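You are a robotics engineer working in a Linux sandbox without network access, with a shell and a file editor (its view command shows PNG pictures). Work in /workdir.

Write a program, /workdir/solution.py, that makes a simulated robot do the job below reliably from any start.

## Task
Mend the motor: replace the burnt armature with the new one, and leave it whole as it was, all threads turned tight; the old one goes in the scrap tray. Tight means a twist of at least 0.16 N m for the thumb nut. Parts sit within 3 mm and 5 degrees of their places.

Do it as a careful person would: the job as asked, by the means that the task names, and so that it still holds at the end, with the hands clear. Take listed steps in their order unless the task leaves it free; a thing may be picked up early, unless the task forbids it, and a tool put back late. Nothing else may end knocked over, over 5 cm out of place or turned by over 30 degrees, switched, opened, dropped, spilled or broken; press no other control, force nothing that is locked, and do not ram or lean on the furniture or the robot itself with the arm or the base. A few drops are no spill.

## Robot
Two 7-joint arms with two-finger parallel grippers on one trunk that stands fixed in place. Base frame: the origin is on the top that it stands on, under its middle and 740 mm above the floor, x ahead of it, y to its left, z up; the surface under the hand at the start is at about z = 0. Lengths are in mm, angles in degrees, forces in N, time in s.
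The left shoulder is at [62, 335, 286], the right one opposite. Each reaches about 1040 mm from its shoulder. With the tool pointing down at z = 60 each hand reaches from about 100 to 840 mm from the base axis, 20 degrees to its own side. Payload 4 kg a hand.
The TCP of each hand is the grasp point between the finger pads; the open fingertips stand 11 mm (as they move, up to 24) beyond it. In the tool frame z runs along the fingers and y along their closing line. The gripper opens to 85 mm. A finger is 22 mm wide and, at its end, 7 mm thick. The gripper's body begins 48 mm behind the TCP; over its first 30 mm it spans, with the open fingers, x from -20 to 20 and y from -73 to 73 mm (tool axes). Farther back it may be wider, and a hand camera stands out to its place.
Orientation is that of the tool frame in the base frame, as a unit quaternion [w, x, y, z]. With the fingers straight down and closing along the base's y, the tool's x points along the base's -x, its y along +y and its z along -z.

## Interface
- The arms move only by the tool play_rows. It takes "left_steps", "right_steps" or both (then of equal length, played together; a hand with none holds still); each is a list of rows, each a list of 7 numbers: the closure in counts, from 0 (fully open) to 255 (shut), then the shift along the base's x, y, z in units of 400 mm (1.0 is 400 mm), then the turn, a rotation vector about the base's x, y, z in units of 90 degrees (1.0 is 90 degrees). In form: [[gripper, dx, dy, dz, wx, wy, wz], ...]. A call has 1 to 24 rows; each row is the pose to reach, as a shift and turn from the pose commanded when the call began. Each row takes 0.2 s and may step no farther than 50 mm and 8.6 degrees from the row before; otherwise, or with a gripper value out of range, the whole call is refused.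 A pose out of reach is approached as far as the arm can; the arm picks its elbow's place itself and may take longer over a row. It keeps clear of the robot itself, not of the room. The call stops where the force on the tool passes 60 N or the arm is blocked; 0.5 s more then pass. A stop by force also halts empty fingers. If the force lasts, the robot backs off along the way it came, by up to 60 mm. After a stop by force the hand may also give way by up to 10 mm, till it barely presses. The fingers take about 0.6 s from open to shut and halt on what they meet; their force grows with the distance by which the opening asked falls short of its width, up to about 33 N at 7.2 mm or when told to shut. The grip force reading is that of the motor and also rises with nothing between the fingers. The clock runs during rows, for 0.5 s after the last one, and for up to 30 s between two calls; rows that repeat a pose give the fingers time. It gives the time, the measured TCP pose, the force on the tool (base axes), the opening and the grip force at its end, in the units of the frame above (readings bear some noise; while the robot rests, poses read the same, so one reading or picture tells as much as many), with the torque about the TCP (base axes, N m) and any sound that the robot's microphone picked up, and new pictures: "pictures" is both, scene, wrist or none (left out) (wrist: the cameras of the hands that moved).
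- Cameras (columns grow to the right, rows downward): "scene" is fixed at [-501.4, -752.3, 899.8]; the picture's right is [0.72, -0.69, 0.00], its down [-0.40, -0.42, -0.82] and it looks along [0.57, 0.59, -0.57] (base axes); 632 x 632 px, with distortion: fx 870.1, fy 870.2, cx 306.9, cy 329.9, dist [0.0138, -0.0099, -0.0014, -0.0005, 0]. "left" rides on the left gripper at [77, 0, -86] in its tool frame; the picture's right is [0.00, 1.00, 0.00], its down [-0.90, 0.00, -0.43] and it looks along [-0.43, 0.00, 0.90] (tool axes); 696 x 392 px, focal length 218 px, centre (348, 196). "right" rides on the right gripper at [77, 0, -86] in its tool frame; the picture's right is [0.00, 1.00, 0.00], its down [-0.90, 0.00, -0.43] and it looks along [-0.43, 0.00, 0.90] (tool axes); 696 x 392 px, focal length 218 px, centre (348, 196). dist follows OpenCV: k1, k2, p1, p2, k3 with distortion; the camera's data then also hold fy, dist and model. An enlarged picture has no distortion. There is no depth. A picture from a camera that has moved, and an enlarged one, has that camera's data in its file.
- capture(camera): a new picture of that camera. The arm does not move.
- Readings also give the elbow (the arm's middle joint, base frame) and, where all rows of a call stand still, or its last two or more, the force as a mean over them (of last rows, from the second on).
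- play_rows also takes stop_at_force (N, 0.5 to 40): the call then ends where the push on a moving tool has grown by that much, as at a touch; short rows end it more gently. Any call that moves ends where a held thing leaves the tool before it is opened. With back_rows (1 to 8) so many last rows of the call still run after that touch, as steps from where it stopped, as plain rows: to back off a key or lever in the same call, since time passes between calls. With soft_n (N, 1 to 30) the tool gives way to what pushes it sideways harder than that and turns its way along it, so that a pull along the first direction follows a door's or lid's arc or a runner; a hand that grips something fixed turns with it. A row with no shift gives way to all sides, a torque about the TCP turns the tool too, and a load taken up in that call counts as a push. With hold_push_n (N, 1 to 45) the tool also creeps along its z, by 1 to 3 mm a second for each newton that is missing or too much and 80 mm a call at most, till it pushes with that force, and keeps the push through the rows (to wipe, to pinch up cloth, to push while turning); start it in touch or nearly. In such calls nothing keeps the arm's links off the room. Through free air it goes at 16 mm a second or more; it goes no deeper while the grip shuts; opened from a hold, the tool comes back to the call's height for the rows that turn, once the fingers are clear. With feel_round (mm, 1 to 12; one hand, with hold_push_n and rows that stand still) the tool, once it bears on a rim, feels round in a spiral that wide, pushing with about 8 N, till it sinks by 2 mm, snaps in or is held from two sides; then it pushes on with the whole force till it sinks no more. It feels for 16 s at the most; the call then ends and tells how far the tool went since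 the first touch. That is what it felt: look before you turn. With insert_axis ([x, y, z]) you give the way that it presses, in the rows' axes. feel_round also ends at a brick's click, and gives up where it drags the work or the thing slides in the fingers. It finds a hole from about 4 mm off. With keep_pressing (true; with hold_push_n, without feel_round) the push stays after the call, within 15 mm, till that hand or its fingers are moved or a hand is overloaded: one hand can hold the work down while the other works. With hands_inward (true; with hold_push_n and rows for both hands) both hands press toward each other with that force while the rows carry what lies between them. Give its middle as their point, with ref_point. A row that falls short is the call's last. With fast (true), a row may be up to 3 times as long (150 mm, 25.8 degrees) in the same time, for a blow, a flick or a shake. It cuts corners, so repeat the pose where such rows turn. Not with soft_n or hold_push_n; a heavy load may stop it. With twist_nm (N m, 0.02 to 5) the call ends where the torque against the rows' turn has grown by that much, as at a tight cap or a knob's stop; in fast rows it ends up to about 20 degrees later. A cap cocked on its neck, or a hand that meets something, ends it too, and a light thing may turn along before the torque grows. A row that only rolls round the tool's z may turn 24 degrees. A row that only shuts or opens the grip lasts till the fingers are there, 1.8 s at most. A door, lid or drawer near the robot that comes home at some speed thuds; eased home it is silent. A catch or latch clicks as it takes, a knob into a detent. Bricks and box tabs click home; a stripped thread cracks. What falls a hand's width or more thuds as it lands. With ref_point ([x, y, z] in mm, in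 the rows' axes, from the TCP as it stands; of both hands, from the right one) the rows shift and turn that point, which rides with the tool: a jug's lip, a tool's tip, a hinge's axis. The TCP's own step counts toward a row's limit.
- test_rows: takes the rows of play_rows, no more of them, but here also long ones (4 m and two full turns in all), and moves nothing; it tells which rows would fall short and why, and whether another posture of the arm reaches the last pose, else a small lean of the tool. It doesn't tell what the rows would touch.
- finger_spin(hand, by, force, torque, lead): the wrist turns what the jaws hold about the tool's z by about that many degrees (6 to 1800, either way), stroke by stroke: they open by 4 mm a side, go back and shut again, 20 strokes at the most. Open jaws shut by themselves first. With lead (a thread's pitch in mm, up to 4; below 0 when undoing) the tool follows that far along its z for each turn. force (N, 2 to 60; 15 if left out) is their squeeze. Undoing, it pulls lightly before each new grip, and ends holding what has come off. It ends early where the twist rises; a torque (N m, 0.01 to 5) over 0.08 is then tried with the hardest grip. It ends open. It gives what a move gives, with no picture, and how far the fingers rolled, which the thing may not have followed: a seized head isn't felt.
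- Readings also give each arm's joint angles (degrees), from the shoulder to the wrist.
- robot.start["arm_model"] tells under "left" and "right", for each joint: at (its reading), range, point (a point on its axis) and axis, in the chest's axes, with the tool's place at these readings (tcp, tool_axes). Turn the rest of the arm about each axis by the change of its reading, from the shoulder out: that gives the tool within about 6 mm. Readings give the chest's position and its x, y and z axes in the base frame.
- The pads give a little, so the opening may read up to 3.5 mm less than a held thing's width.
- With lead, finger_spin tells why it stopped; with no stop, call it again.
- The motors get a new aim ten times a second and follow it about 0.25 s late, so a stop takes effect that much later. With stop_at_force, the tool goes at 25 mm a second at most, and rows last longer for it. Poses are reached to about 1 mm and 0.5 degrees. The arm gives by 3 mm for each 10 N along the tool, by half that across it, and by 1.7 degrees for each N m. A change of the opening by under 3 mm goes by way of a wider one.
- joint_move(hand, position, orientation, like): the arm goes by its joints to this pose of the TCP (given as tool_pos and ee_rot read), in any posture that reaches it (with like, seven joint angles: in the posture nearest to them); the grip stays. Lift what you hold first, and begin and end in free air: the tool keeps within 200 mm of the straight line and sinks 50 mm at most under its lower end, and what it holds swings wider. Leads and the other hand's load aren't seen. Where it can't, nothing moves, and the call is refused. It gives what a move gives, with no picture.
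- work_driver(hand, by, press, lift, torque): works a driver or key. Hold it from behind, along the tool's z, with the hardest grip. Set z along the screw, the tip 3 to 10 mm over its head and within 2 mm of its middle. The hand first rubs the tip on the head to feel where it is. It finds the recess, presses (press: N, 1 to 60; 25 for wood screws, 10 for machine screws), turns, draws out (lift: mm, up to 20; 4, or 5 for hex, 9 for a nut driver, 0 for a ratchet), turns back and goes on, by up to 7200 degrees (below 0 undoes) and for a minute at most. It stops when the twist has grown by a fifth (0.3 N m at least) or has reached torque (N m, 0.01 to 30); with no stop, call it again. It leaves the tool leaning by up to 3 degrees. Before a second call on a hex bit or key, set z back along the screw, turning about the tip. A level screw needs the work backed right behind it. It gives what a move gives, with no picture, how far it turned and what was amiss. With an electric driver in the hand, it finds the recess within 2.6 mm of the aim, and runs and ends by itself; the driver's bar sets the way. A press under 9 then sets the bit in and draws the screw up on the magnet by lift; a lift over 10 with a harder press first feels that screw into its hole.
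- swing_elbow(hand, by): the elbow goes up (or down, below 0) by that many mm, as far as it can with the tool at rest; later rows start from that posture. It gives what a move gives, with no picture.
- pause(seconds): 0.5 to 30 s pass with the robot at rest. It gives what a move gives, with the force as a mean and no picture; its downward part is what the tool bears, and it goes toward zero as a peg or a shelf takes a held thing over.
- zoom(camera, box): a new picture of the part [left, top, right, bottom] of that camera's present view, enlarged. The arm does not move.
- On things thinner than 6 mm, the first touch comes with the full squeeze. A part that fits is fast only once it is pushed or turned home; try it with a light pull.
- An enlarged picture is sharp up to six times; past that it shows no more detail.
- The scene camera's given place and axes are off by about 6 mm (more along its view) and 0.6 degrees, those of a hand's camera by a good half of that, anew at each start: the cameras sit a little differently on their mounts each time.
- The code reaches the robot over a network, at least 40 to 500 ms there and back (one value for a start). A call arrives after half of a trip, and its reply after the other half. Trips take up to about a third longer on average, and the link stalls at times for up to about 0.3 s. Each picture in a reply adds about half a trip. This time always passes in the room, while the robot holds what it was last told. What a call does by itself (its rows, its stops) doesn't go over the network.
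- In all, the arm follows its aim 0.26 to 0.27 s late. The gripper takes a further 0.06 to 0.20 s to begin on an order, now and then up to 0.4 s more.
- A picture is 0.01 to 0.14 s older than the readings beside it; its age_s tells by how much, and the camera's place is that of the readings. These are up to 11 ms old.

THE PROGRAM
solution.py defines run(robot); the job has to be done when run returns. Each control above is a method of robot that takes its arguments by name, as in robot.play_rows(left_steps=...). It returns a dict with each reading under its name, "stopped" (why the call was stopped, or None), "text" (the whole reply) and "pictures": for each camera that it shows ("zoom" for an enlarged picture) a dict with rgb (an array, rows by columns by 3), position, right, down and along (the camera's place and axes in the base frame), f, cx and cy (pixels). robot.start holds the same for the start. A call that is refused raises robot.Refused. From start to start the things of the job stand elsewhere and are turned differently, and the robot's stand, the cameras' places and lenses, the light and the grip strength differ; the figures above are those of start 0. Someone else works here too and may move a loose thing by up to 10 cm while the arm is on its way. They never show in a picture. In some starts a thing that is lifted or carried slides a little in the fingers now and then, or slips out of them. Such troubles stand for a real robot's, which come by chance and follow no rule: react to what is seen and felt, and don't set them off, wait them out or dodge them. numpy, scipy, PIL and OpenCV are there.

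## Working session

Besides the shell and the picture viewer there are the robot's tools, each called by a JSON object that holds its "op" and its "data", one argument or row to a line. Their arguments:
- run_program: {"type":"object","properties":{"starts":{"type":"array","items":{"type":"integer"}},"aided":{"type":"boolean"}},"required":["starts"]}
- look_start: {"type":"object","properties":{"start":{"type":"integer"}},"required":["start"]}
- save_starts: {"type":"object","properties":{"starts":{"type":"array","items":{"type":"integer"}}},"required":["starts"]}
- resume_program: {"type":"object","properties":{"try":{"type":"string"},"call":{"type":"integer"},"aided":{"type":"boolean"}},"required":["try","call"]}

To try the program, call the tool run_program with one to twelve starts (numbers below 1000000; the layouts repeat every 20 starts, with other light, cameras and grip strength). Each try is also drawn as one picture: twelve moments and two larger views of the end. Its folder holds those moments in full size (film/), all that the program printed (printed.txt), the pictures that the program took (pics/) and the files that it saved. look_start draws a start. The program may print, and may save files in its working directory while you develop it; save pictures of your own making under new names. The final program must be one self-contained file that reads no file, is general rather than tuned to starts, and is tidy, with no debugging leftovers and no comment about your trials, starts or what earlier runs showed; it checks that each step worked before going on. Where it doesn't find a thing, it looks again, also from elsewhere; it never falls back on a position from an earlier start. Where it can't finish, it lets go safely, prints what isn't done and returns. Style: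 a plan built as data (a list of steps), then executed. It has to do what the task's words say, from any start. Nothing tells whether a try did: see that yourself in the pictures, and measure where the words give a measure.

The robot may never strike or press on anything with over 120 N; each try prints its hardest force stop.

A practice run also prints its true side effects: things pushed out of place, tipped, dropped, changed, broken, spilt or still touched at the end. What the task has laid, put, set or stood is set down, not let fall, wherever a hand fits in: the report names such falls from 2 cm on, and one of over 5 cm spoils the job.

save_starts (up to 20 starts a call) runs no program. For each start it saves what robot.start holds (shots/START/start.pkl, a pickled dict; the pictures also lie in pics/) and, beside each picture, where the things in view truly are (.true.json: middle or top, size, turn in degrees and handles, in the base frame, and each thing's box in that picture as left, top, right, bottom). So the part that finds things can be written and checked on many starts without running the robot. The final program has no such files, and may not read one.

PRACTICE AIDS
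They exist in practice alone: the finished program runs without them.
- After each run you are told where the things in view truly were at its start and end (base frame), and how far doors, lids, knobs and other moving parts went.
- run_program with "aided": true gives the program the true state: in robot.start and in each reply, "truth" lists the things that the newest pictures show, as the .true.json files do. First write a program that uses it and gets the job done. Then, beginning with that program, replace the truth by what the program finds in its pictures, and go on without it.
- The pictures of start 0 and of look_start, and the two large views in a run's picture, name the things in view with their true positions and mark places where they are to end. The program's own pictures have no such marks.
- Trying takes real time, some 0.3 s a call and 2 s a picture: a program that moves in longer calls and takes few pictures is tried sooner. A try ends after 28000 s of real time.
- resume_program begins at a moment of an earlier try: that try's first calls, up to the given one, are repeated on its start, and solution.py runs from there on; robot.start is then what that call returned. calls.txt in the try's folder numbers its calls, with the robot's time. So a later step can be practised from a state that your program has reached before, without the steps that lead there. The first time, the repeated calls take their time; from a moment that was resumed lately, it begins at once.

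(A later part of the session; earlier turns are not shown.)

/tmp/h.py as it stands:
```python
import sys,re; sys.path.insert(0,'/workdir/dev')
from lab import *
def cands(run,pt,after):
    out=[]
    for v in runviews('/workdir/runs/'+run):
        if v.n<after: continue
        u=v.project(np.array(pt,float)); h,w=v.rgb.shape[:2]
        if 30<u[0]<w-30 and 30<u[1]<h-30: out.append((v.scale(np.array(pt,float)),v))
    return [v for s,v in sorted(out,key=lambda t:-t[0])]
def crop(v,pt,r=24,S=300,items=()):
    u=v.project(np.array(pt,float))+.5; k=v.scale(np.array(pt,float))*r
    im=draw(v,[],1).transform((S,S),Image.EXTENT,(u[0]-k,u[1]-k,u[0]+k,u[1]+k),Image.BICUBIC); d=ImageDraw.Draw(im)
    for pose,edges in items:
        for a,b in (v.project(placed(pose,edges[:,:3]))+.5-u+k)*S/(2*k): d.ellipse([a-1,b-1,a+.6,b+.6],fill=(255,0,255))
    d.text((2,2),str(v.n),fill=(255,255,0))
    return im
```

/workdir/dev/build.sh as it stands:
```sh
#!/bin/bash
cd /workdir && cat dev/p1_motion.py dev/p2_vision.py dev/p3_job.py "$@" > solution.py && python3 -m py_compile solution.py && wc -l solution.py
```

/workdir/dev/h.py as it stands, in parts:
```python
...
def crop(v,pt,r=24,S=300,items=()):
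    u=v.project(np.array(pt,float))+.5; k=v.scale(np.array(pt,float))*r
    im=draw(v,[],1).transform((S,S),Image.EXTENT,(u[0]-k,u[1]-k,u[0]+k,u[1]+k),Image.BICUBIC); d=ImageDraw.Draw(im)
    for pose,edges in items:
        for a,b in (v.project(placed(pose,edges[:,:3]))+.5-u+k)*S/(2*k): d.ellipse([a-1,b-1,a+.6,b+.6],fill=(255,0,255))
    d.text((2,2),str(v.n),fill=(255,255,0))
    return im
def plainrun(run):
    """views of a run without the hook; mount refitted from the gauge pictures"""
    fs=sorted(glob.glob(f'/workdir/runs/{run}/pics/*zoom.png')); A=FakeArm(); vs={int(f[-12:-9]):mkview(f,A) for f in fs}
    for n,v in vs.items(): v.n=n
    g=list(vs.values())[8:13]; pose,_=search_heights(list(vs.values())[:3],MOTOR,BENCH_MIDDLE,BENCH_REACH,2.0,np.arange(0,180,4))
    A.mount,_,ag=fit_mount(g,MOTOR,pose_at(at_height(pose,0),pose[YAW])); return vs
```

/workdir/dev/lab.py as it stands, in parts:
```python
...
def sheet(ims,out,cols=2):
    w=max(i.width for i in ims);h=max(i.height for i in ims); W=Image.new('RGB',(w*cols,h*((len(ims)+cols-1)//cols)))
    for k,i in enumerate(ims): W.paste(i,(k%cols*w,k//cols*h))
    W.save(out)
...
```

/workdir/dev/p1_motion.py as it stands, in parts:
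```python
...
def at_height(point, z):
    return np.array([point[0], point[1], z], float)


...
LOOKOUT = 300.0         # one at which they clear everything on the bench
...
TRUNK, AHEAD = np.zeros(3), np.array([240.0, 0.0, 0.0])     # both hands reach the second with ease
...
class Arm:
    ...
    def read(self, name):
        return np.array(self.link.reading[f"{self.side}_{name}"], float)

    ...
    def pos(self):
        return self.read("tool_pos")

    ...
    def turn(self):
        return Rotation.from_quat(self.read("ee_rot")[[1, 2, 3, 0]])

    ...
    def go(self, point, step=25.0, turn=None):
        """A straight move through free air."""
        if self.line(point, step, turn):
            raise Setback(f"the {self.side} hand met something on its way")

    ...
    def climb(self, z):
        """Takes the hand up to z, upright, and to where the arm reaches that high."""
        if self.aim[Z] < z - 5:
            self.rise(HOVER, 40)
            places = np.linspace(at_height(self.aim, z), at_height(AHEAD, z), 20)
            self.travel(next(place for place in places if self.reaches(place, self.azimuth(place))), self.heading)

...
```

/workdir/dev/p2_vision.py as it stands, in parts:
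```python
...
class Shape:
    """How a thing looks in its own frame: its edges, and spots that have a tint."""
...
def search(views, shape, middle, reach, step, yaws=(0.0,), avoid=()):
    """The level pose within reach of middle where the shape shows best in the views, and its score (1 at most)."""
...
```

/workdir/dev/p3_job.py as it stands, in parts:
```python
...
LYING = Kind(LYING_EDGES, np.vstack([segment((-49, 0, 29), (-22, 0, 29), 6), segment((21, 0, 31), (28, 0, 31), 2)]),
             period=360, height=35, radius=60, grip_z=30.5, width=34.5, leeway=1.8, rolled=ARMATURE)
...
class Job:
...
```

{"op": "run_program", "data": {
  "starts": [161,144,145,146,147,148,149,150,151,160,162,163],
  "aided": false
}}

```text
start 161: the program ran to its end; ended at 1439 s after 487 calls; force stops 0; side effects: none; picture: runs/062_start161/film.png
truly, at the start (base frame, mm): new armature middle [227.0, -288.0, 59.0], turned -142.0 degrees; end bracket middle [200.0, -60.0, 129.0], turned -90.0 degrees; thumb nut middle [200.0, -24.0, 139.0], turned -90.0 degrees; thumb nut middle [200.0, -96.0, 139.0], turned -90.0 degrees; burnt armature middle [200.0, -60.0, 75.0], turned -90.0 degrees; scrap tray top [212.0, 68.0, 4.0], turned -77.0 degrees; motor leaflet middle [522.0, -180.0, 133.0], turned -87.0 degrees
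truly, at the end (base frame, mm): new armature middle [123.0, -263.0, 17.0], turned -79.0 degrees; end bracket middle [324.0, -135.0, 7.0], turned -144.0 degrees; thumb nut middle [335.0, 125.0, 7.0], turned -29.0 degrees; thumb nut middle [350.0, 65.0, 7.0], turned 117.0 degrees; burnt armature middle [223.0, 59.0, 21.0], turned 107.0 degrees; scrap tray top [212.0, 68.0, 4.0], turned -77.0 degrees; wooden armature block middle [214.0, -201.0, 13.0], turned -103.0 degrees; scrap tray middle [212.0, 68.0, 14.0], turned -77.0 degrees; motor leaflet middle [522.0, -180.0, 133.0], turned -87.0 degrees
put the new armature in: what the left hand held has slipped out
put the new armature in: the left arm fell short of its aim
put the new armature in: the new armature had to be pushed clear first
put the new armature in: the new armature had to be pushed clear first
put the new armature in: the new armature had to be pushed clear first
put the new armature in: the new armature had to be pushed clear first
put the new armature in: the new armature had to be pushed clear first
put the new armature in: the new armature had to be pushed clear first
put the new armature in: the left hand met something on its way
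put the new armature in: the left hand met something on its way
put the new armature in: the left hand met something on its way
put the new armature in: the left hand met something on its way
put the new armature in: the left hand met something on its way
put the new armature in: the left hand met something on its way
put the new armature in: the left hand met something on its way
put the new armature in: the left hand met something on its way
put the new armature in: the left hand met something on its way
put the new armature in: the left hand met something on its way
let go safely: the left hand met something on its way
let go safely: the left hand met something on its way
let go safely: the left hand met something on its way
let go safely: the left hand met something on its way
let go safely: the left hand met something on its way
let go safely: the left hand met something on its way
let go safely: the left hand met something on its way
let go safely: the left hand met something on its way
let go safely: the left hand met something on its way
let go safely: the left hand met something on its way
let go safely: the left hand met something on its way
let go safely: the left hand met something on its way
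let go safely: the left hand met something on its way
let go safely: the left hand met something on its way
let go safely: the left hand met something on its way
let go safely: the left hand met something on its way
let go safely: the left hand met something on its way
let go safely: the left hand met something on its way
Not done: put the new armature in; put the end bracket on; set the first nut on its stud; tighten the first nut; set the second nut on its stud; tighten the second nut; take the hands away

start 144: the program ran to its end; ended at 935 s after 368 calls; force stops 0; side effects: none; picture: runs/062_start144/film.png
truly, at the start (base frame, mm): new armature middle [110.0, -175.0, 59.0], turned -144.0 degrees; end bracket middle [200.0, 40.0, 129.0], turned -90.0 degrees; thumb nut middle [200.0, 76.0, 139.0], turned -90.0 degrees; thumb nut middle [200.0, 4.0, 139.0], turned -90.0 degrees; burnt armature middle [200.0, 40.0, 75.0], turned -90.0 degrees; scrap tray top [289.0, 182.0, 4.0], turned -53.0 degrees; drill motor middle [350.0, 405.0, 53.0], turned 90.0 degrees; motor leaflet middle [545.0, 77.0, 133.0], turned -97.0 degrees; scrap tray middle [289.0, 182.0, 14.0], turned -53.0 degrees; planet carrier middle [270.0, 365.0, 28.0], turned 140.0 degrees; wooden parts board middle [270.0, 405.0, 28.0], turned -90.0 degrees; planet carrier middle [190.0, 365.0, 28.0], turned 115.0 degrees; thrust washer middle [270.0, 445.0, 27.0], turned 90.0 degrees; output spindle middle [190.0, 445.0, 43.0], turned 90.0 degrees; gearbox leaflet middle [549.0, 580.0, 133.0], turned -90.0 degrees; wooden armature block middle [94.0, -116.0, 14.0], turned -88.0 degrees
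truly, at the end (base frame, mm): new armature middle [200.0, 40.0, 75.0], turned -159.0 degrees; end bracket middle [200.0, 40.0, 129.0], turned -90.0 degrees; thumb nut middle [200.0, 76.0, 139.0], turned -16.0 degrees; thumb nut middle [200.0, 4.0, 139.0], turned -2.0 degrees; burnt armature middle [271.0, 189.0, 21.0], turned -38.0 degrees; scrap tray top [289.0, 182.0, 4.0], turned -53.0 degrees; drill motor middle [350.0, 405.0, 53.0], turned 90.0 degrees; gearbox leaflet middle [549.0, 580.0, 133.0], turned -90.0 degrees; planet carrier middle [270.0, 365.0, 28.0], turned 140.0 degrees; thrust washer middle [270.0, 445.0, 27.0], turned 90.0 degrees; wooden parts board middle [270.0, 405.0, 28.0], turned -90.0 degrees; output spindle middle [190.0, 445.0, 43.0], turned 90.0 degrees; motor leaflet middle [545.0, 77.0, 133.0], turned -97.0 degrees; planet carrier middle [190.0, 365.0, 28.0], turned 115.0 degrees
The motor is mended.

start 145: the program ran to its end; ended at 993 s after 368 calls; force stops 0; side effects: none; picture: runs/062_start145/film.png
truly, at the start (base frame, mm): new armature middle [191.0, -181.0, 59.0], turned -5.0 degrees; end bracket middle [200.0, 40.0, 129.0], turned -90.0 degrees; thumb nut middle [200.0, 76.0, 139.0], turned -90.0 degrees; thumb nut middle [200.0, 4.0, 139.0], turned -90.0 degrees; burnt armature middle [200.0, 40.0, 75.0], turned -90.0 degrees; scrap tray top [221.0, 236.0, 4.0], turned -77.0 degrees; motor leaflet middle [544.0, 97.0, 133.0], turned -96.0 degrees; scrap tray middle [221.0, 236.0, 14.0], turned -77.0 degrees; drill motor middle [350.0, 405.0, 53.0], turned 90.0 degrees; planet carrier middle [270.0, 365.0, 28.0], turned 140.0 degrees; wooden armature block middle [210.0, -115.0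, 14.0], turned -90.0 degrees; planet carrier middle [190.0, 365.0, 28.0], turned 115.0 degrees; wooden parts board middle [270.0, 405.0, 28.0], turned -90.0 degrees; thrust washer middle [270.0, 445.0, 27.0], turned 90.0 degrees; output spindle middle [190.0, 445.0, 43.0], turned 90.0 degrees
truly, at the end (base frame, mm): new armature middle [200.0, 40.0, 75.0], turned -14.0 degrees; end bracket middle [199.0, 41.0, 129.0], turned -90.0 degrees; thumb nut middle [200.0, 76.0, 139.0], turned 13.0 degrees; thumb nut middle [200.0, 4.0, 139.0], turned -6.0 degrees; burnt armature middle [229.0, 237.0, 21.0], turned 104.0 degrees; scrap tray top [221.0, 236.0, 4.0], turned -77.0 degrees; drill motor middle [350.0, 405.0, 53.0], turned 90.0 degrees; gearbox leaflet middle [548.0, 580.0, 133.0], turned -90.0 degrees; planet carrier middle [270.0, 365.0, 28.0], turned 140.0 degrees; thrust washer middle [270.0, 445.0, 27.0], turned 90.0 degrees; wooden parts board middle [270.0, 405.0, 28.0], turned -90.0 degrees; output spindle middle [190.0, 445.0, 43.0], turned 90.0 degrees; motor leaflet middle [544.0, 97.0, 133.0], turned -96.0 degrees; planet carrier middle [190.0, 365.0, 28.0], turned 115.0 degrees
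The motor is mended.

start 146: the program ran to its end; ended at 987 s after 403 calls; force stops 0; side effects: none; picture: runs/062_start146/film.png
truly, at the start (base frame, mm): new armature middle [237.0, -160.0, 59.0], turned 71.0 degrees; end bracket middle [200.0, 90.0, 129.0], turned -90.0 degrees; thumb nut middle [200.0, 126.0, 139.0], turned -90.0 degrees; thumb nut middle [200.0, 54.0, 139.0], turned -90.0 degrees; burnt armature middle [200.0, 90.0, 75.0], turned -90.0 degrees; scrap tray top [230.0, 264.0, 4.0], turned -61.0 degrees; motor leaflet middle [495.0, -24.0, 133.0], turned -106.0 degrees; drill motor middle [350.0, 455.0, 53.0], turned 90.0 degrees; gearbox leaflet middle [548.0, 630.0, 133.0], turned -90.0 degrees; planet carrier middle [270.0, 415.0, 28.0], turned 140.0 degrees; thrust washer middle [270.0, 495.0, 27.0], turned 90.0 degrees; wooden parts board middle [270.0, 455.0, 28.0], turned -90.0 degrees; output spindle middle [190.0, 495.0, 43.0], turned 90.0 degrees; planet carrier middle [190.0, 415.0, 28.0], turned 115.0 degrees; scrap tray middle [230.0, 264.0, 14.0], turned -61.0 degrees; wooden armature block middle [210.0, -65.0, 14.0], turned -90.0 degrees
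truly, at the end (base frame, mm): new armature middle [200.0, 90.0, 75.0], turned 117.0 degrees; end bracket middle [200.0, 90.0, 129.0], turned -90.0 degrees; thumb nut middle [200.0, 126.0, 139.0], turned 5.0 degrees; thumb nut middle [200.0, 54.0, 139.0], turned -3.0 degrees; burnt armature middle [216.0, 268.0, 21.0], turned -51.0 degrees; scrap tray top [230.0, 264.0, 4.0], turned -61.0 degrees; drill motor middle [350.0, 455.0, 53.0], turned 90.0 degrees; gearbox leaflet middle [548.0, 630.0, 133.0], turned -90.0 degrees; planet carrier middle [270.0, 415.0, 28.0], turned 140.0 degrees; thrust washer middle [270.0, 495.0, 27.0], turned 90.0 degrees; wooden parts board middle [270.0, 455.0, 28.0], turned -90.0 degrees; output spindle middle [190.0, 495.0, 43.0], turned 90.0 degrees; planet carrier middle [190.0, 415.0, 28.0], turned 115.0 degrees
set the second nut on its stud: what the right hand held has slipped out
The motor is mended.

start 147: the program ran to its end; ended at 907 s after 358 calls; force stops 0; side effects: none; picture: runs/062_start147/film.png
truly, at the start (base frame, mm): new armature middle [296.0, -142.0, 59.0], turned -45.0 degrees; end bracket middle [200.0, 40.0, 129.0], turned -90.0 degrees; thumb nut middle [200.0, 76.0, 139.0], turned -90.0 degrees; thumb nut middle [200.0, 4.0, 139.0], turned -90.0 degrees; burnt armature middle [200.0, 40.0, 75.0], turned -90.0 degrees; scrap tray top [225.0, 220.0, 4.0], turned -89.0 degrees; drill motor middle [350.0, 405.0, 53.0], turned 90.0 degrees; planet carrier middle [270.0, 365.0, 28.0], turned 140.0 degrees; motor leaflet middle [552.0, 56.0, 133.0], turned -87.0 degrees; scrap tray middle [225.0, 220.0, 14.0], turned -89.0 degrees; thrust washer middle [270.0, 445.0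, 27.0], turned 90.0 degrees; planet carrier middle [190.0, 365.0, 28.0], turned 115.0 degrees; wooden parts board middle [270.0, 405.0, 28.0], turned -90.0 degrees; wooden armature block middle [210.0, -115.0, 14.0], turned -90.0 degrees; output spindle middle [190.0, 445.0, 43.0], turned 90.0 degrees; gearbox leaflet middle [548.0, 580.0, 133.0], turned -90.0 degrees
truly, at the end (base frame, mm): new armature middle [200.0, 40.0, 75.0], turned -1.0 degrees; end bracket middle [200.0, 40.0, 129.0], turned -90.0 degrees; thumb nut middle [200.0, 76.0, 139.0], turned 1.0 degrees; thumb nut middle [200.0, 4.0, 139.0], turned 6.0 degrees; burnt armature middle [234.0, 218.0, 21.0], turned 90.0 degrees; scrap tray top [225.0, 220.0, 4.0], turned -89.0 degrees; drill motor middle [350.0, 405.0, 53.0], turned 90.0 degrees; gearbox leaflet middle [548.0, 580.0, 133.0], turned -90.0 degrees; planet carrier middle [270.0, 365.0, 28.0], turned 140.0 degrees; thrust washer middle [270.0, 445.0, 27.0], turned 90.0 degrees; wooden parts board middle [270.0, 405.0, 28.0], turned -90.0 degrees; output spindle middle [190.0, 445.0, 43.0], turned 90.0 degrees; planet carrier middle [190.0, 365.0, 28.0], turned 115.0 degrees
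The motor is mended.

start 148: the program ran to its end; ended at 961 s after 360 calls; force stops 0; side effects: none; picture: runs/062_start148/film.png
truly, at the start (base frame, mm): new armature middle [136.0, -11.0, 59.0], turned 57.0 degrees; end bracket middle [200.0, -10.0, 129.0], turned -90.0 degrees; thumb nut middle [200.0, 26.0, 139.0], turned -90.0 degrees; thumb nut middle [200.0, -46.0, 139.0], turned -90.0 degrees; burnt armature middle [200.0, -10.0, 75.0], turned -90.0 degrees; scrap tray top [213.0, 165.0, 4.0], turned -82.0 degrees; motor leaflet middle [542.0, -18.0, 133.0], turned -83.0 degrees; wooden armature block middle [210.0, -165.0, 14.0], turned -90.0 degrees; drill motor middle [350.0, 355.0, 53.0], turned 90.0 degrees; planet carrier middle [270.0, 315.0, 28.0], turned 140.0 degrees; scrap tray middle [213.0, 165.0, 14.0], turned -82.0 degrees; planet carrier middle [190.0, 315.0, 28.0], turned 115.0 degrees; output spindle middle [190.0, 395.0, 43.0], turned 90.0 degrees; wooden parts board middle [270.0, 355.0, 28.0], turned -90.0 degrees; thrust washer middle [270.0, 395.0, 27.0], turned 90.0 degrees
truly, at the end (base frame, mm): new armature middle [200.0, -10.0, 75.0], turned 147.0 degrees; end bracket middle [200.0, -10.0, 129.0], turned -90.0 degrees; thumb nut middle [200.0, 26.0, 139.0], turned 10.0 degrees; thumb nut middle [200.0, -46.0, 139.0], turned 134.0 degrees; burnt armature middle [209.0, 166.0, 21.0], turned -82.0 degrees; scrap tray top [213.0, 165.0, 4.0], turned -82.0 degrees; gearbox leaflet middle [548.0, 530.0, 133.0], turned -90.0 degrees; drill motor middle [350.0, 355.0, 53.0], turned 90.0 degrees; thrust washer middle [270.0, 395.0, 27.0], turned 90.0 degrees; planet carrier middle [270.0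, 315.0, 28.0], turned 140.0 degrees; wooden parts board middle [270.0, 355.0, 28.0], turned -90.0 degrees; output spindle middle [190.0, 395.0, 43.0], turned 90.0 degrees
The motor is mended.

start 149: the program ran to its end; ended at 888 s after 340 calls; force stops 0; side effects: none; picture: runs/062_start149/film.png
truly, at the start (base frame, mm): new armature middle [272.0, -138.0, 59.0], turned -86.0 degrees; end bracket middle [200.0, -60.0, 129.0], turned -90.0 degrees; thumb nut middle [200.0, -24.0, 139.0], turned -90.0 degrees; thumb nut middle [200.0, -96.0, 139.0], turned -90.0 degrees; burnt armature middle [200.0, -60.0, 75.0], turned -90.0 degrees; scrap tray top [210.0, 120.0, 4.0], turned -115.0 degrees; motor leaflet middle [470.0, -173.0, 133.0], turned -89.0 degrees; wooden armature block middle [210.0, -215.0, 14.0], turned -90.0 degrees; drill motor middle [350.0, 305.0, 53.0], turned 90.0 degrees
truly, at the end (base frame, mm): new armature middle [200.0, -60.0, 75.0], turned 4.0 degrees; end bracket middle [200.0, -59.0, 129.0], turned -90.0 degrees; thumb nut middle [200.0, -24.0, 139.0], turned -4.0 degrees; thumb nut middle [200.0, -96.0, 139.0], turned 112.0 degrees; burnt armature middle [218.0, 117.0, 21.0], turned -113.0 degrees; scrap tray top [210.0, 120.0, 4.0], turned -115.0 degrees; gearbox leaflet middle [549.0, 480.0, 133.0], turned -90.0 degrees; drill motor middle [350.0, 305.0, 53.0], turned 90.0 degrees; motor leaflet middle [470.0, -173.0, 133.0], turned -89.0 degrees; thrust washer middle [270.0, 345.0, 27.0], turned 90.0 degrees; planet carrier middle [270.0, 265.0, 28.0], turned 140.0 degrees; wooden parts board middle [270.0, 305.0, 28.0], turned -90.0 degrees; ring gear middle [335.0, 605.0, 22.0],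 turned 90.0 degrees; output spindle middle [190.0, 345.0, 43.0], turned 90.0 degrees
The motor is mended.

start 150: the program ran to its end; ended at 967 s after 387 calls; force stops 0; side effects: none; picture: runs/062_start150/film.png
truly, at the start (base frame, mm): new armature middle [264.0, -124.0, 59.0], turned 1.0 degrees; end bracket middle [200.0, -60.0, 129.0], turned -90.0 degrees; thumb nut middle [200.0, -24.0, 139.0], turned -90.0 degrees; thumb nut middle [200.0, -96.0, 139.0], turned -90.0 degrees; burnt armature middle [200.0, -60.0, 75.0], turned -90.0 degrees; scrap tray top [226.0, 105.0, 4.0], turned -81.0 degrees; motor leaflet middle [490.0, -88.0, 133.0], turned -102.0 degrees; scrap tray middle [226.0, 105.0, 14.0], turned -81.0 degrees; drill motor middle [350.0, 305.0, 53.0], turned 90.0 degrees; wooden armature block middle [210.0, -215.0, 14.0], turned -90.0 degrees; planet carrier middle [270.0, 265.0, 28.0], turned 140.0 degrees; planet carrier middle [190.0, 265.0, 28.0], turned 115.0 degrees; wooden parts board middle [270.0, 305.0, 28.0], turned -90.0 degrees; thrust washer middle [270.0, 345.0, 27.0], turned 90.0 degrees; output spindle middle [190.0, 345.0, 43.0], turned 90.0 degrees
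truly, at the end (base frame, mm): new armature middle [200.0, -60.0, 75.0], turned 91.0 degrees; end bracket middle [200.0, -60.0, 129.0], turned -90.0 degrees; thumb nut middle [200.0, -24.0, 139.0], turned 6.0 degrees; thumb nut middle [200.0, -96.0, 139.0], turned 96.0 degrees; burnt armature middle [236.0, 103.0, 21.0], turned 97.0 degrees; scrap tray top [226.0, 105.0, 4.0], turned -81.0 degrees; gearbox leaflet middle [549.0, 480.0, 133.0], turned -90.0 degrees; drill motor middle [350.0, 305.0, 53.0], turned 90.0 degrees; thrust washer middle [270.0, 345.0, 27.0], turned 90.0 degrees; planet carrier middle [270.0, 265.0, 28.0], turned 140.0 degrees; wooden parts board middle [270.0, 305.0, 28.0], turned -90.0 degrees; ring gear middle [335.0, 605.0, 22.0], turned 90.0 degrees; output spindle middle [190.0, 345.0, 43.0], turned 90.0 degrees; motor leaflet middle [490.0, -88.0, 133.0], turned -102.0 degrees
put the end bracket on: the end bracket is not where it was
The motor is mended.

start 151: the program ran to its end; ended at 906 s after 334 calls; force stops 0; side effects: none; picture: runs/062_start151/film.png
truly, at the start (base frame, mm): new armature middle [142.0, -79.0, 59.0], turned -144.0 degrees; end bracket middle [200.0, -60.0, 129.0], turned -90.0 degrees; thumb nut middle [200.0, -24.0, 139.0], turned -90.0 degrees; thumb nut middle [200.0, -96.0, 139.0], turned -90.0 degrees; burnt armature middle [200.0, -60.0, 75.0], turned -90.0 degrees; scrap tray top [132.0, 119.0, 4.0], turned -75.0 degrees; motor leaflet middle [481.0, -169.0, 133.0], turned -79.0 degrees; drill motor middle [350.0, 305.0, 53.0], turned 90.0 degrees; planet carrier middle [270.0, 265.0, 28.0], turned 140.0 degrees; wooden parts board middle [270.0, 305.0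, 28.0], turned -90.0 degrees; wooden armature block middle [210.0, -215.0, 14.0], turned -90.0 degrees; thrust washer middle [270.0, 345.0, 27.0], turned 90.0 degrees; planet carrier middle [190.0, 265.0, 28.0], turned 115.0 degrees; gearbox leaflet middle [549.0, 480.0, 133.0], turned -90.0 degrees
truly, at the end (base frame, mm): new armature middle [200.0, -60.0, 75.0], turned -54.0 degrees; end bracket middle [200.0, -60.0, 129.0], turned -90.0 degrees; thumb nut middle [200.0, -24.0, 139.0], turned -7.0 degrees; thumb nut middle [200.0, -96.0, 139.0], turned 72.0 degrees; burnt armature middle [140.0, 124.0, 21.0], turned -75.0 degrees; scrap tray top [132.0, 119.0, 4.0], turned -75.0 degrees; gearbox leaflet middle [549.0, 480.0, 133.0], turned -90.0 degrees; drill motor middle [350.0, 305.0, 53.0], turned 90.0 degrees; motor leaflet middle [481.0, -169.0, 133.0], turned -79.0 degrees; thrust washer middle [270.0, 345.0, 27.0], turned 90.0 degrees; planet carrier middle [270.0, 265.0, 28.0], turned 140.0 degrees; wooden parts board middle [270.0, 305.0, 28.0], turned -90.0 degrees; ring gear middle [335.0, 605.0, 22.0], turned 90.0 degrees; output spindle middle [190.0, 345.0, 43.0], turned 90.0 degrees
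The motor is mended.

start 160: the program ran to its end; ended at 900 s after 362 calls; force stops 0; side effects: none; picture: runs/062_start160/film.png
truly, at the start (base frame, mm): new armature middle [124.0, -171.0, 59.0], turned 141.0 degrees; end bracket middle [200.0, -60.0, 129.0], turned -90.0 degrees; thumb nut middle [200.0, -24.0, 139.0], turned -90.0 degrees; thumb nut middle [200.0, -96.0, 139.0], turned -90.0 degrees; burnt armature middle [200.0, -60.0, 75.0], turned -90.0 degrees; scrap tray top [188.0, 103.0, 4.0], turned 69.0 degrees; motor leaflet middle [511.0, -104.0, 133.0], turned -88.0 degrees; wooden armature block middle [210.0, -215.0, 14.0], turned -90.0 degrees; drill motor middle [350.0, 305.0, 53.0], turned 90.0 degrees
truly, at the end (base frame, mm): new armature middle [200.0, -60.0, 75.0], turned 141.0 degrees; end bracket middle [201.0, -60.0, 129.0], turned -90.0 degrees; thumb nut middle [200.0, -24.0, 139.0], turned 4.0 degrees; thumb nut middle [200.0, -96.0, 139.0], turned 132.0 degrees; burnt armature middle [193.0, 92.0, 21.0], turned 67.0 degrees; scrap tray top [188.0, 103.0, 4.0], turned 69.0 degrees; gearbox leaflet middle [549.0, 480.0, 133.0], turned -90.0 degrees; drill motor middle [350.0, 305.0, 53.0], turned 90.0 degrees; thrust washer middle [270.0, 345.0, 27.0], turned 90.0 degrees; motor leaflet middle [511.0, -104.0, 133.0], turned -88.0 degrees; planet carrier middle [270.0, 265.0, 28.0], turned 140.0 degrees; wooden parts board middle [270.0, 305.0, 28.0], turned -90.0 degrees; ring gear middle [335.0, 605.0, 22.0], turned 90.0 degrees; output spindle middle [190.0, 345.0, 43.0], turned 90.0 degrees
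The motor is mended.

start 162: the program ran to its end; ended at 981 s after 369 calls; force stops 0; side effects: none; picture: runs/062_start162/film.png
truly, at the start (base frame, mm): new armature middle [190.0, -197.0, 59.0], turned 88.0 degrees; end bracket middle [200.0, 40.0, 129.0], turned -90.0 degrees; thumb nut middle [200.0, 76.0, 139.0], turned -90.0 degrees; thumb nut middle [200.0, 4.0, 139.0], turned -90.0 degrees; burnt armature middle [200.0, 40.0, 75.0], turned -90.0 degrees; scrap tray top [286.0, 190.0, 4.0], turned -104.0 degrees; motor leaflet middle [534.0, 35.0, 133.0], turned -98.0 degrees; scrap tray middle [286.0, 190.0, 14.0], turned -104.0 degrees; wooden armature block middle [210.0, -115.0, 14.0], turned -90.0 degrees; drill motor middle [350.0, 405.0, 53.0], turned 90.0 degrees; planet carrier middle [270.0, 365.0, 28.0], turned 140.0 degrees; planet carrier middle [190.0, 365.0, 28.0], turned 115.0 degrees; wooden parts board middle [270.0, 405.0, 28.0], turned -90.0 degrees; thrust washer middle [270.0, 445.0, 27.0], turned 90.0 degrees
truly, at the end (base frame, mm): new armature middle [200.0, 40.0, 75.0], turned 73.0 degrees; end bracket middle [200.0, 41.0, 129.0], turned -90.0 degrees; thumb nut middle [200.0, 76.0, 139.0], turned 11.0 degrees; thumb nut middle [200.0, 4.0, 139.0], turned -6.0 degrees; burnt armature middle [295.0, 193.0, 21.0], turned -108.0 degrees; scrap tray top [286.0, 190.0, 4.0], turned -104.0 degrees; drill motor middle [350.0, 405.0, 53.0], turned 90.0 degrees; gearbox leaflet middle [548.0, 580.0, 133.0], turned -90.0 degrees; planet carrier middle [270.0, 365.0, 28.0], turned 140.0 degrees; thrust washer middle [270.0, 445.0, 27.0], turned 90.0 degrees; wooden parts board middle [270.0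, 405.0, 28.0], turned -90.0 degrees; output spindle middle [190.0, 445.0, 43.0], turned 90.0 degrees; planet carrier middle [190.0, 365.0, 28.0], turned 115.0 degrees
The motor is mended.

start 163: the program ran to its end; ended at 887 s after 346 calls; force stops 0; side effects: none; picture: runs/062_start163/film.png
truly, at the start (base frame, mm): new armature middle [115.0, -124.0, 59.0], turned -126.0 degrees; end bracket middle [200.0, 40.0, 129.0], turned -90.0 degrees; thumb nut middle [200.0, 76.0, 139.0], turned -90.0 degrees; thumb nut middle [200.0, 4.0, 139.0], turned -90.0 degrees; burnt armature middle [200.0, 40.0, 75.0], turned -90.0 degrees; scrap tray top [223.0, 179.0, 4.0], turned -82.0 degrees; motor leaflet middle [528.0, -16.0, 133.0], turned -90.0 degrees; drill motor middle [350.0, 405.0, 53.0], turned 90.0 degrees; gearbox leaflet middle [549.0, 580.0, 133.0], turned -90.0 degrees; planet carrier middle [270.0, 365.0, 28.0], turned 140.0 degrees; wooden armature block middle [210.0, -115.0, 14.0], turned -90.0 degrees; thrust washer middle [270.0, 445.0, 27.0], turned 90.0 degrees; wooden parts board middle [270.0, 405.0, 28.0], turned -90.0 degrees; scrap tray middle [223.0, 179.0, 14.0], turned -82.0 degrees; planet carrier middle [190.0, 365.0, 28.0], turned 115.0 degrees
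truly, at the end (base frame, mm): new armature middle [200.0, 40.0, 75.0], turned -127.0 degrees; end bracket middle [200.0, 40.0, 129.0], turned -90.0 degrees; thumb nut middle [200.0, 76.0, 139.0], turned 3.0 degrees; thumb nut middle [200.0, 4.0, 139.0], turned -6.0 degrees; burnt armature middle [233.0, 174.0, 21.0], turned 98.0 degrees; scrap tray top [223.0, 179.0, 4.0], turned -82.0 degrees; drill motor middle [350.0, 405.0, 53.0], turned 90.0 degrees; gearbox leaflet middle [549.0, 580.0, 133.0], turned -90.0 degrees; planet carrier middle [270.0, 365.0, 28.0], turned 140.0 degrees; thrust washer middle [270.0, 445.0, 27.0], turned 90.0 degrees; wooden parts board middle [270.0, 405.0, 28.0], turned -90.0 degrees; output spindle middle [190.0, 445.0, 43.0], turned 90.0 degrees; planet carrier middle [190.0, 365.0, 28.0], turned 115.0 degrees
The motor is mended.
```

```bash
cd /workdir
sed -n '215,330p' runs/062_start161/calls.txt | tr '\n' ';' | cut -c1-2500; echo; sed -n '440,490p' runs/062_start161/calls.txt | tr '\n' ';'; ls runs/062_start161/ runs/062_start161/film; ls runs/062_start161/pics | tail -30 | tr '\n' ' '
```

```text
215 603.8 s play_rows;216 606.3 s joint_move;217 609.2 s play_rows;218 609.5 s zoom;219 612.4 s play_rows;220 612.8 s zoom;221 615.8 s play_rows;222 616.2 s zoom;223 645.6 s play_rows;224 646.7 s play_rows;225 647.1 s zoom;226 650.4 s play_rows;227 650.7 s zoom;228 657.1 s play_rows;229 662.8 s play_rows;230 667.5 s play_rows;231 668.6 s play_rows;232 673.4 s play_rows;233 674.5 s play_rows;234 678.8 s play_rows;235 680.3 s play_rows;236 682.9 s play_rows;237 685.0 s play_rows;238 685.4 s zoom;239 688.7 s play_rows;240 689.1 s zoom;241 692.5 s play_rows;242 695.5 s joint_move;243 698.5 s play_rows;244 698.8 s zoom;245 701.7 s play_rows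;246 702.0 s zoom;247 704.9 s play_rows;248 705.3 s zoom;249 731.0 s play_rows;250 731.4 s zoom;251 734.7 s play_rows;252 735.1 s zoom;253 738.5 s play_rows;254 738.8 s zoom;255 742.1 s play_rows;256 742.5 s zoom;257 748.5 s play_rows;258 748.9 s zoom;259 752.2 s play_rows;260 752.5 s zoom;261 759.6 s play_rows;262 760.0 s zoom;263 763.3 s play_rows;264 763.7 s zoom;265 770.1 s play_rows;266 775.8 s play_rows;267 780.5 s play_rows;268 781.6 s play_rows;269 786.4 s play_rows;270 787.4 s play_rows;271 791.7 s play_rows;272 793.2 s play_rows;273 795.5 s play_rows;274 797.4 s play_rows;275 797.8 s zoom;276 801.1 s play_rows;277 801.5 s zoom;278 804.9 s play_rows;279 807.9 s joint_move;280 810.8 s play_rows;281 811.2 s zoom;282 814.6 s play_rows;283 815.0 s zoom;284 817.9 s play_rows;285 818.4 s zoom;286 847.6 s play_rows;287 847.9 s zoom;288 852.0 s play_rows;289 852.4 s zoom;290 858.6 s play_rows;291 859.0 s zoom;292 862.3 s play_rows;293 862.7 s zoom;294 867.1 s play_rows;295 870.5 s joint_move;296 876.2 s play_rows;297 880.1 s play_rows;298 885.9 s play_rows;299 890.1 s play_rows;300 895.0 s play_rows;301 896.1 s play_rows;302 900.4 s play_rows;303 901.9 s play_rows;304 904.0 s play_rows;305 905.9 s play_rows;306 912.3 s joint_move;307 917.4 s play_rows;308 917.8 s zoom;309 921.0 s play_rows;310 921.4 s zoom;311 925.1 s play_rows;312 928.4 s joint_move;313 931.3 s play_rows;314 931.7 s zoom;315 935.2 s play_rows;316 935.5 s zoom;317 938.5 s play_rows;318 938.8 s zoom;319 966.0 s play_rows;320 966.4 s zoom;321 970.5 s play_rows;322 970.8 s zoom;323 976.6 s play_rows;324 977.0 s zoom;325 980.2 s play_rows;326 980.6 s zoom;327 985.5 s play_rows;328 985.9 s zoom;329 989.1 s play_rows;330 989.5 s zoom;

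440 1366.9 s play_rows;441 1370.4 s joint_move;442 1376.3 s play_rows;443 1378.0 s play_rows;444 1383.7 s play_rows;445 1388.5 s play_rows;446 1389.6 s play_rows;447 1394.3 s play_rows;448 1395.4 s play_rows;449 1399.7 s play_rows;450 1401.2 s play_rows;451 1402.2 s play_rows;452 1403.3 s play_rows;453 1404.3 s play_rows;454 1405.4 s play_rows;455 1406.4 s play_rows;456 1407.5 s play_rows;457 1408.5 s play_rows;458 1409.6 s play_rows;459 1410.6 s play_rows;460 1411.7 s play_rows;461 1412.7 s play_rows;462 1413.7 s play_rows;463 1414.7 s play_rows;464 1415.7 s play_rows;465 1416.7 s play_rows;466 1417.7 s play_rows;467 1418.7 s play_rows;468 1419.7 s play_rows;469 1420.7 s play_rows;470 1421.7 s play_rows;471 1422.7 s play_rows;472 1423.7 s play_rows;473 1424.7 s play_rows;474 1425.7 s play_rows;475 1426.7 s play_rows;476 1427.7 s play_rows;477 1428.7 s play_rows;478 1429.7 s play_rows;479 1430.8 s play_rows;480 1431.8 s play_rows;481 1432.8 s play_rows;482 1433.9 s play_rows;483 1434.9 s play_rows;484 1436.0 s play_rows;485 1437.0 s play_rows;486 1438.1 s play_rows;487 1439.1 s play_rows;runs/062_start161/:
calls.txt
film
film.png
pics
printed.txt
solution.py

runs/062_start161/film:
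00_0s.png
01_48s.png
02_87s.png
03_154s.png
04_222s.png
05_318s.png
06_452s.png
07_646s.png
08_904s.png
09_1075s.png
10_1292s.png
11_1439s.png
437_zoom.json 437_zoom.png 452_zoom.json 452_zoom.png 454_zoom.json 454_zoom.png 459_zoom.json 459_zoom.png 461_zoom.json 461_zoom.png 463_zoom.json 463_zoom.png 465_zoom.json 465_zoom.png 467_zoom.json 467_zoom.png 479_zoom.json 479_zoom.png 481_zoom.json 481_zoom.png 485_zoom.json 485_zoom.png 487_zoom.json 487_zoom.png 489_zoom.json 489_zoom.png 491_zoom.json 491_zoom.png 494_zoom.json 494_zoom.png 
```

View /workdir/runs/062_start161/film.png

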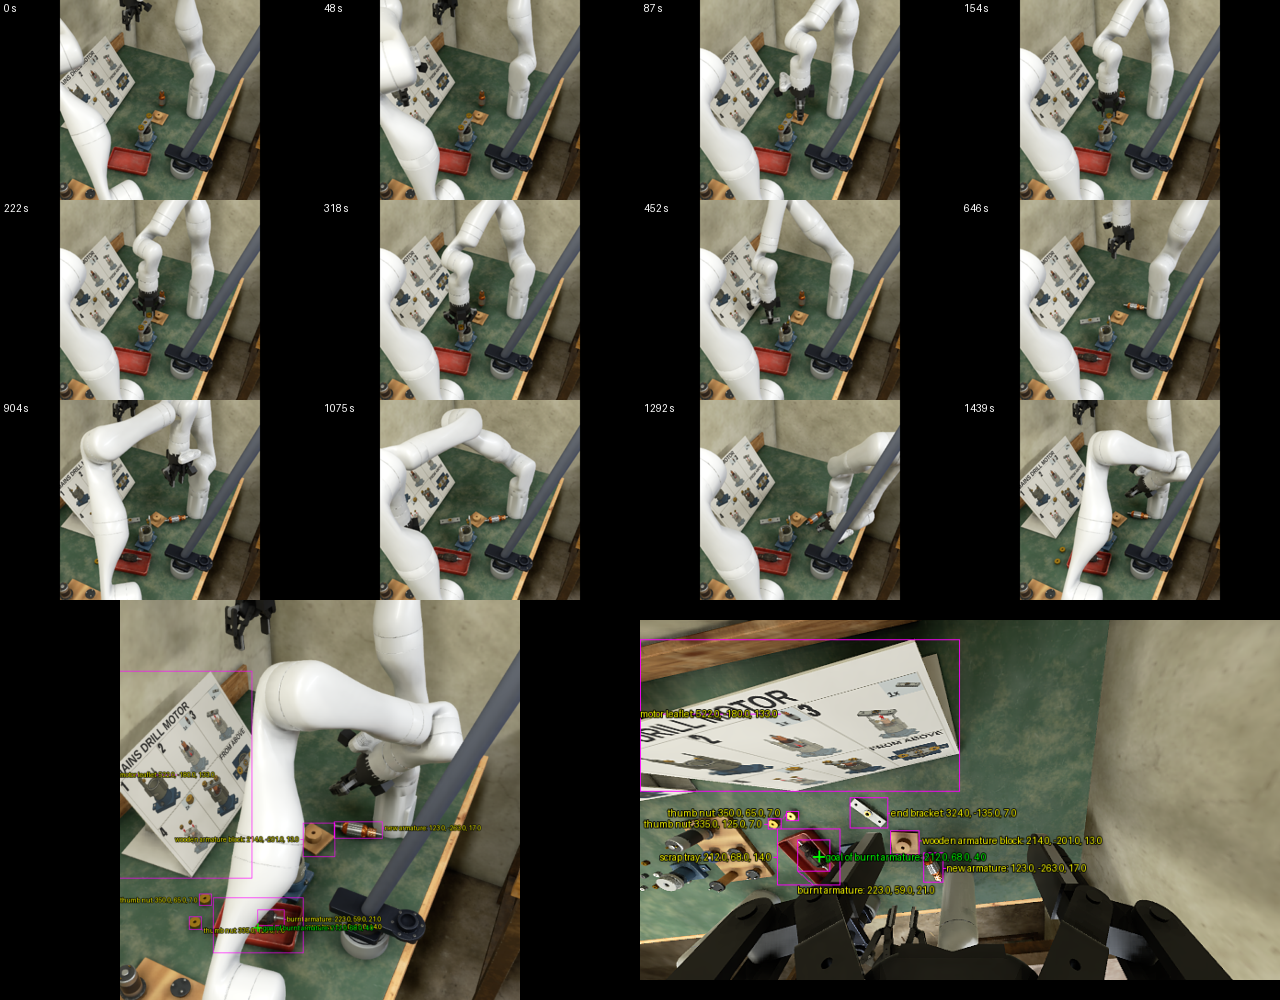

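```bash
cd /workdir && cat > /tmp/r161.py <<'E'
import sys; sys.path.insert(0,'/workdir/dev')
from h import *
vs=plainrun('062_start161'); ims=[]
for n,v in vs.items():
    if abs(v.tcp[0]-310)<4 and abs(v.tcp[1]+250)<4 and n>200:
        im=crop(v,(180,-240,15),150,300); ims.append(im)
        pose,sc=search([v],Shape(LYING.edges,LYING.spots,golden),np.array([170,-250,0.]),(100,100),1.5,np.arange(-180,180,3)); print(n,pose[[0,1,3]],round(sc,2))
sheet(ims,'/workdir/pics/r161.png',4)
E
python3 /tmp/r161.py; cat > dev/t_stuck.py <<'E'

def run(robot):
    job = Job(robot); arm = job.left
    def state(): return arm.pos.round(), round(arm.heading), round(np.degrees(np.arcsin(arm.turn.apply([1, 0, 0])[2]))), arm.read("joint angles").round()
    def why(): return [l[:260] for l in job.link.reading["text"].split("\n") if not l.startswith(("left_", "right_", "chest", "time"))]
    print(state())
    try: arm.climb(LOOKOUT)
    except Setback as e: print(e, why())
    print(state())
    try: arm.go(at_height(arm.aim + 0.6 * (AHEAD - arm.aim), arm.aim[Z] + 20)); print("went", state()); arm.climb(LOOKOUT); print("climbed", state())
    except Setback as e: print(e, why(), state())
E
dev/build.sh dev/t_stuck.py
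```

```text
259 [ 168.5 -305.5   15. ] 0.52
287 [ 158. -262. -147.] 0.5
327 [  90.5 -200.5   66. ] 0.43
362 [ 135.5 -232.    48. ] 0.34
459 [  71.  -206.5   84. ] 0.41
485 [ 141.5 -229.    81. ] 0.46
1482 solution.py
```

View /workdir/pics/r161.png

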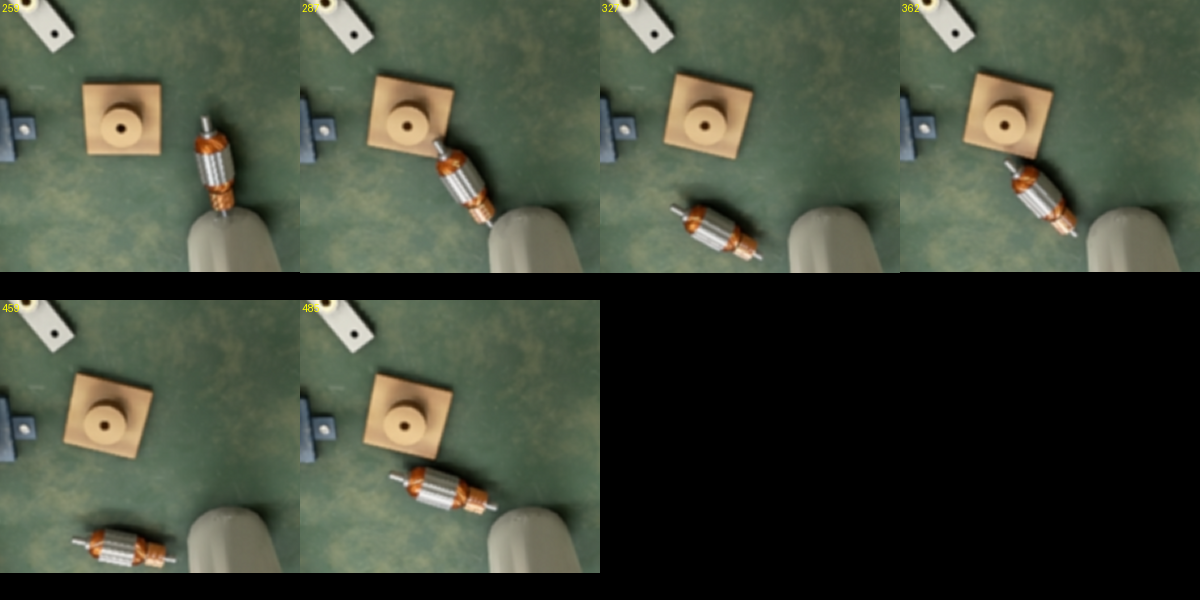

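{"op": "resume_program", "data": {
  "try": "062_start161",
  "call": 450,
  "aided": false
}}

```text
start 161: the program crashed; ended at 1401 s after 0 calls; force stops 0; side effects: none; picture: runs/063_start161/film.png
truly, at the start (base frame, mm): new armature middle [227.0, -288.0, 59.0], turned -142.0 degrees; end bracket middle [200.0, -60.0, 129.0], turned -90.0 degrees; thumb nut middle [200.0, -24.0, 139.0], turned -90.0 degrees; thumb nut middle [200.0, -96.0, 139.0], turned -90.0 degrees; burnt armature middle [200.0, -60.0, 75.0], turned -90.0 degrees; scrap tray top [212.0, 68.0, 4.0], turned -77.0 degrees; motor leaflet middle [522.0, -180.0, 133.0], turned -87.0 degrees
truly, at the end (base frame, mm): new armature middle [123.0, -263.0, 17.0], turned -79.0 degrees; end bracket middle [324.0, -135.0, 7.0], turned -144.0 degrees; thumb nut middle [335.0, 125.0, 7.0], turned -29.0 degrees; thumb nut middle [350.0, 65.0, 7.0], turned 117.0 degrees; burnt armature middle [223.0, 59.0, 21.0], turned 107.0 degrees; scrap tray top [212.0, 68.0, 4.0], turned -77.0 degrees; wooden armature block middle [214.0, -201.0, 13.0], turned -103.0 degrees; scrap tray middle [212.0, 68.0, 14.0], turned -77.0 degrees; motor leaflet middle [522.0, -180.0, 133.0], turned -87.0 degrees
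Traceback (most recent call last):
  File "solution.py", line 1474, in run
    job = Job(robot); arm = job.left
  File "solution.py", line 897, in __init__
    self.right, self.left = Arm(self.link, "right"), Arm(self.link, "left")
                            ~~~^^^^^^^^^^^^^^^^^^^^
  File "solution.py", line 106, in __init__
    self.camera = link.robot.start["pictures"][side]
                  ~~~~~~~~~~~~~~~~~~~~~~~~~~~~^^^^^^
KeyError: 'right'
```

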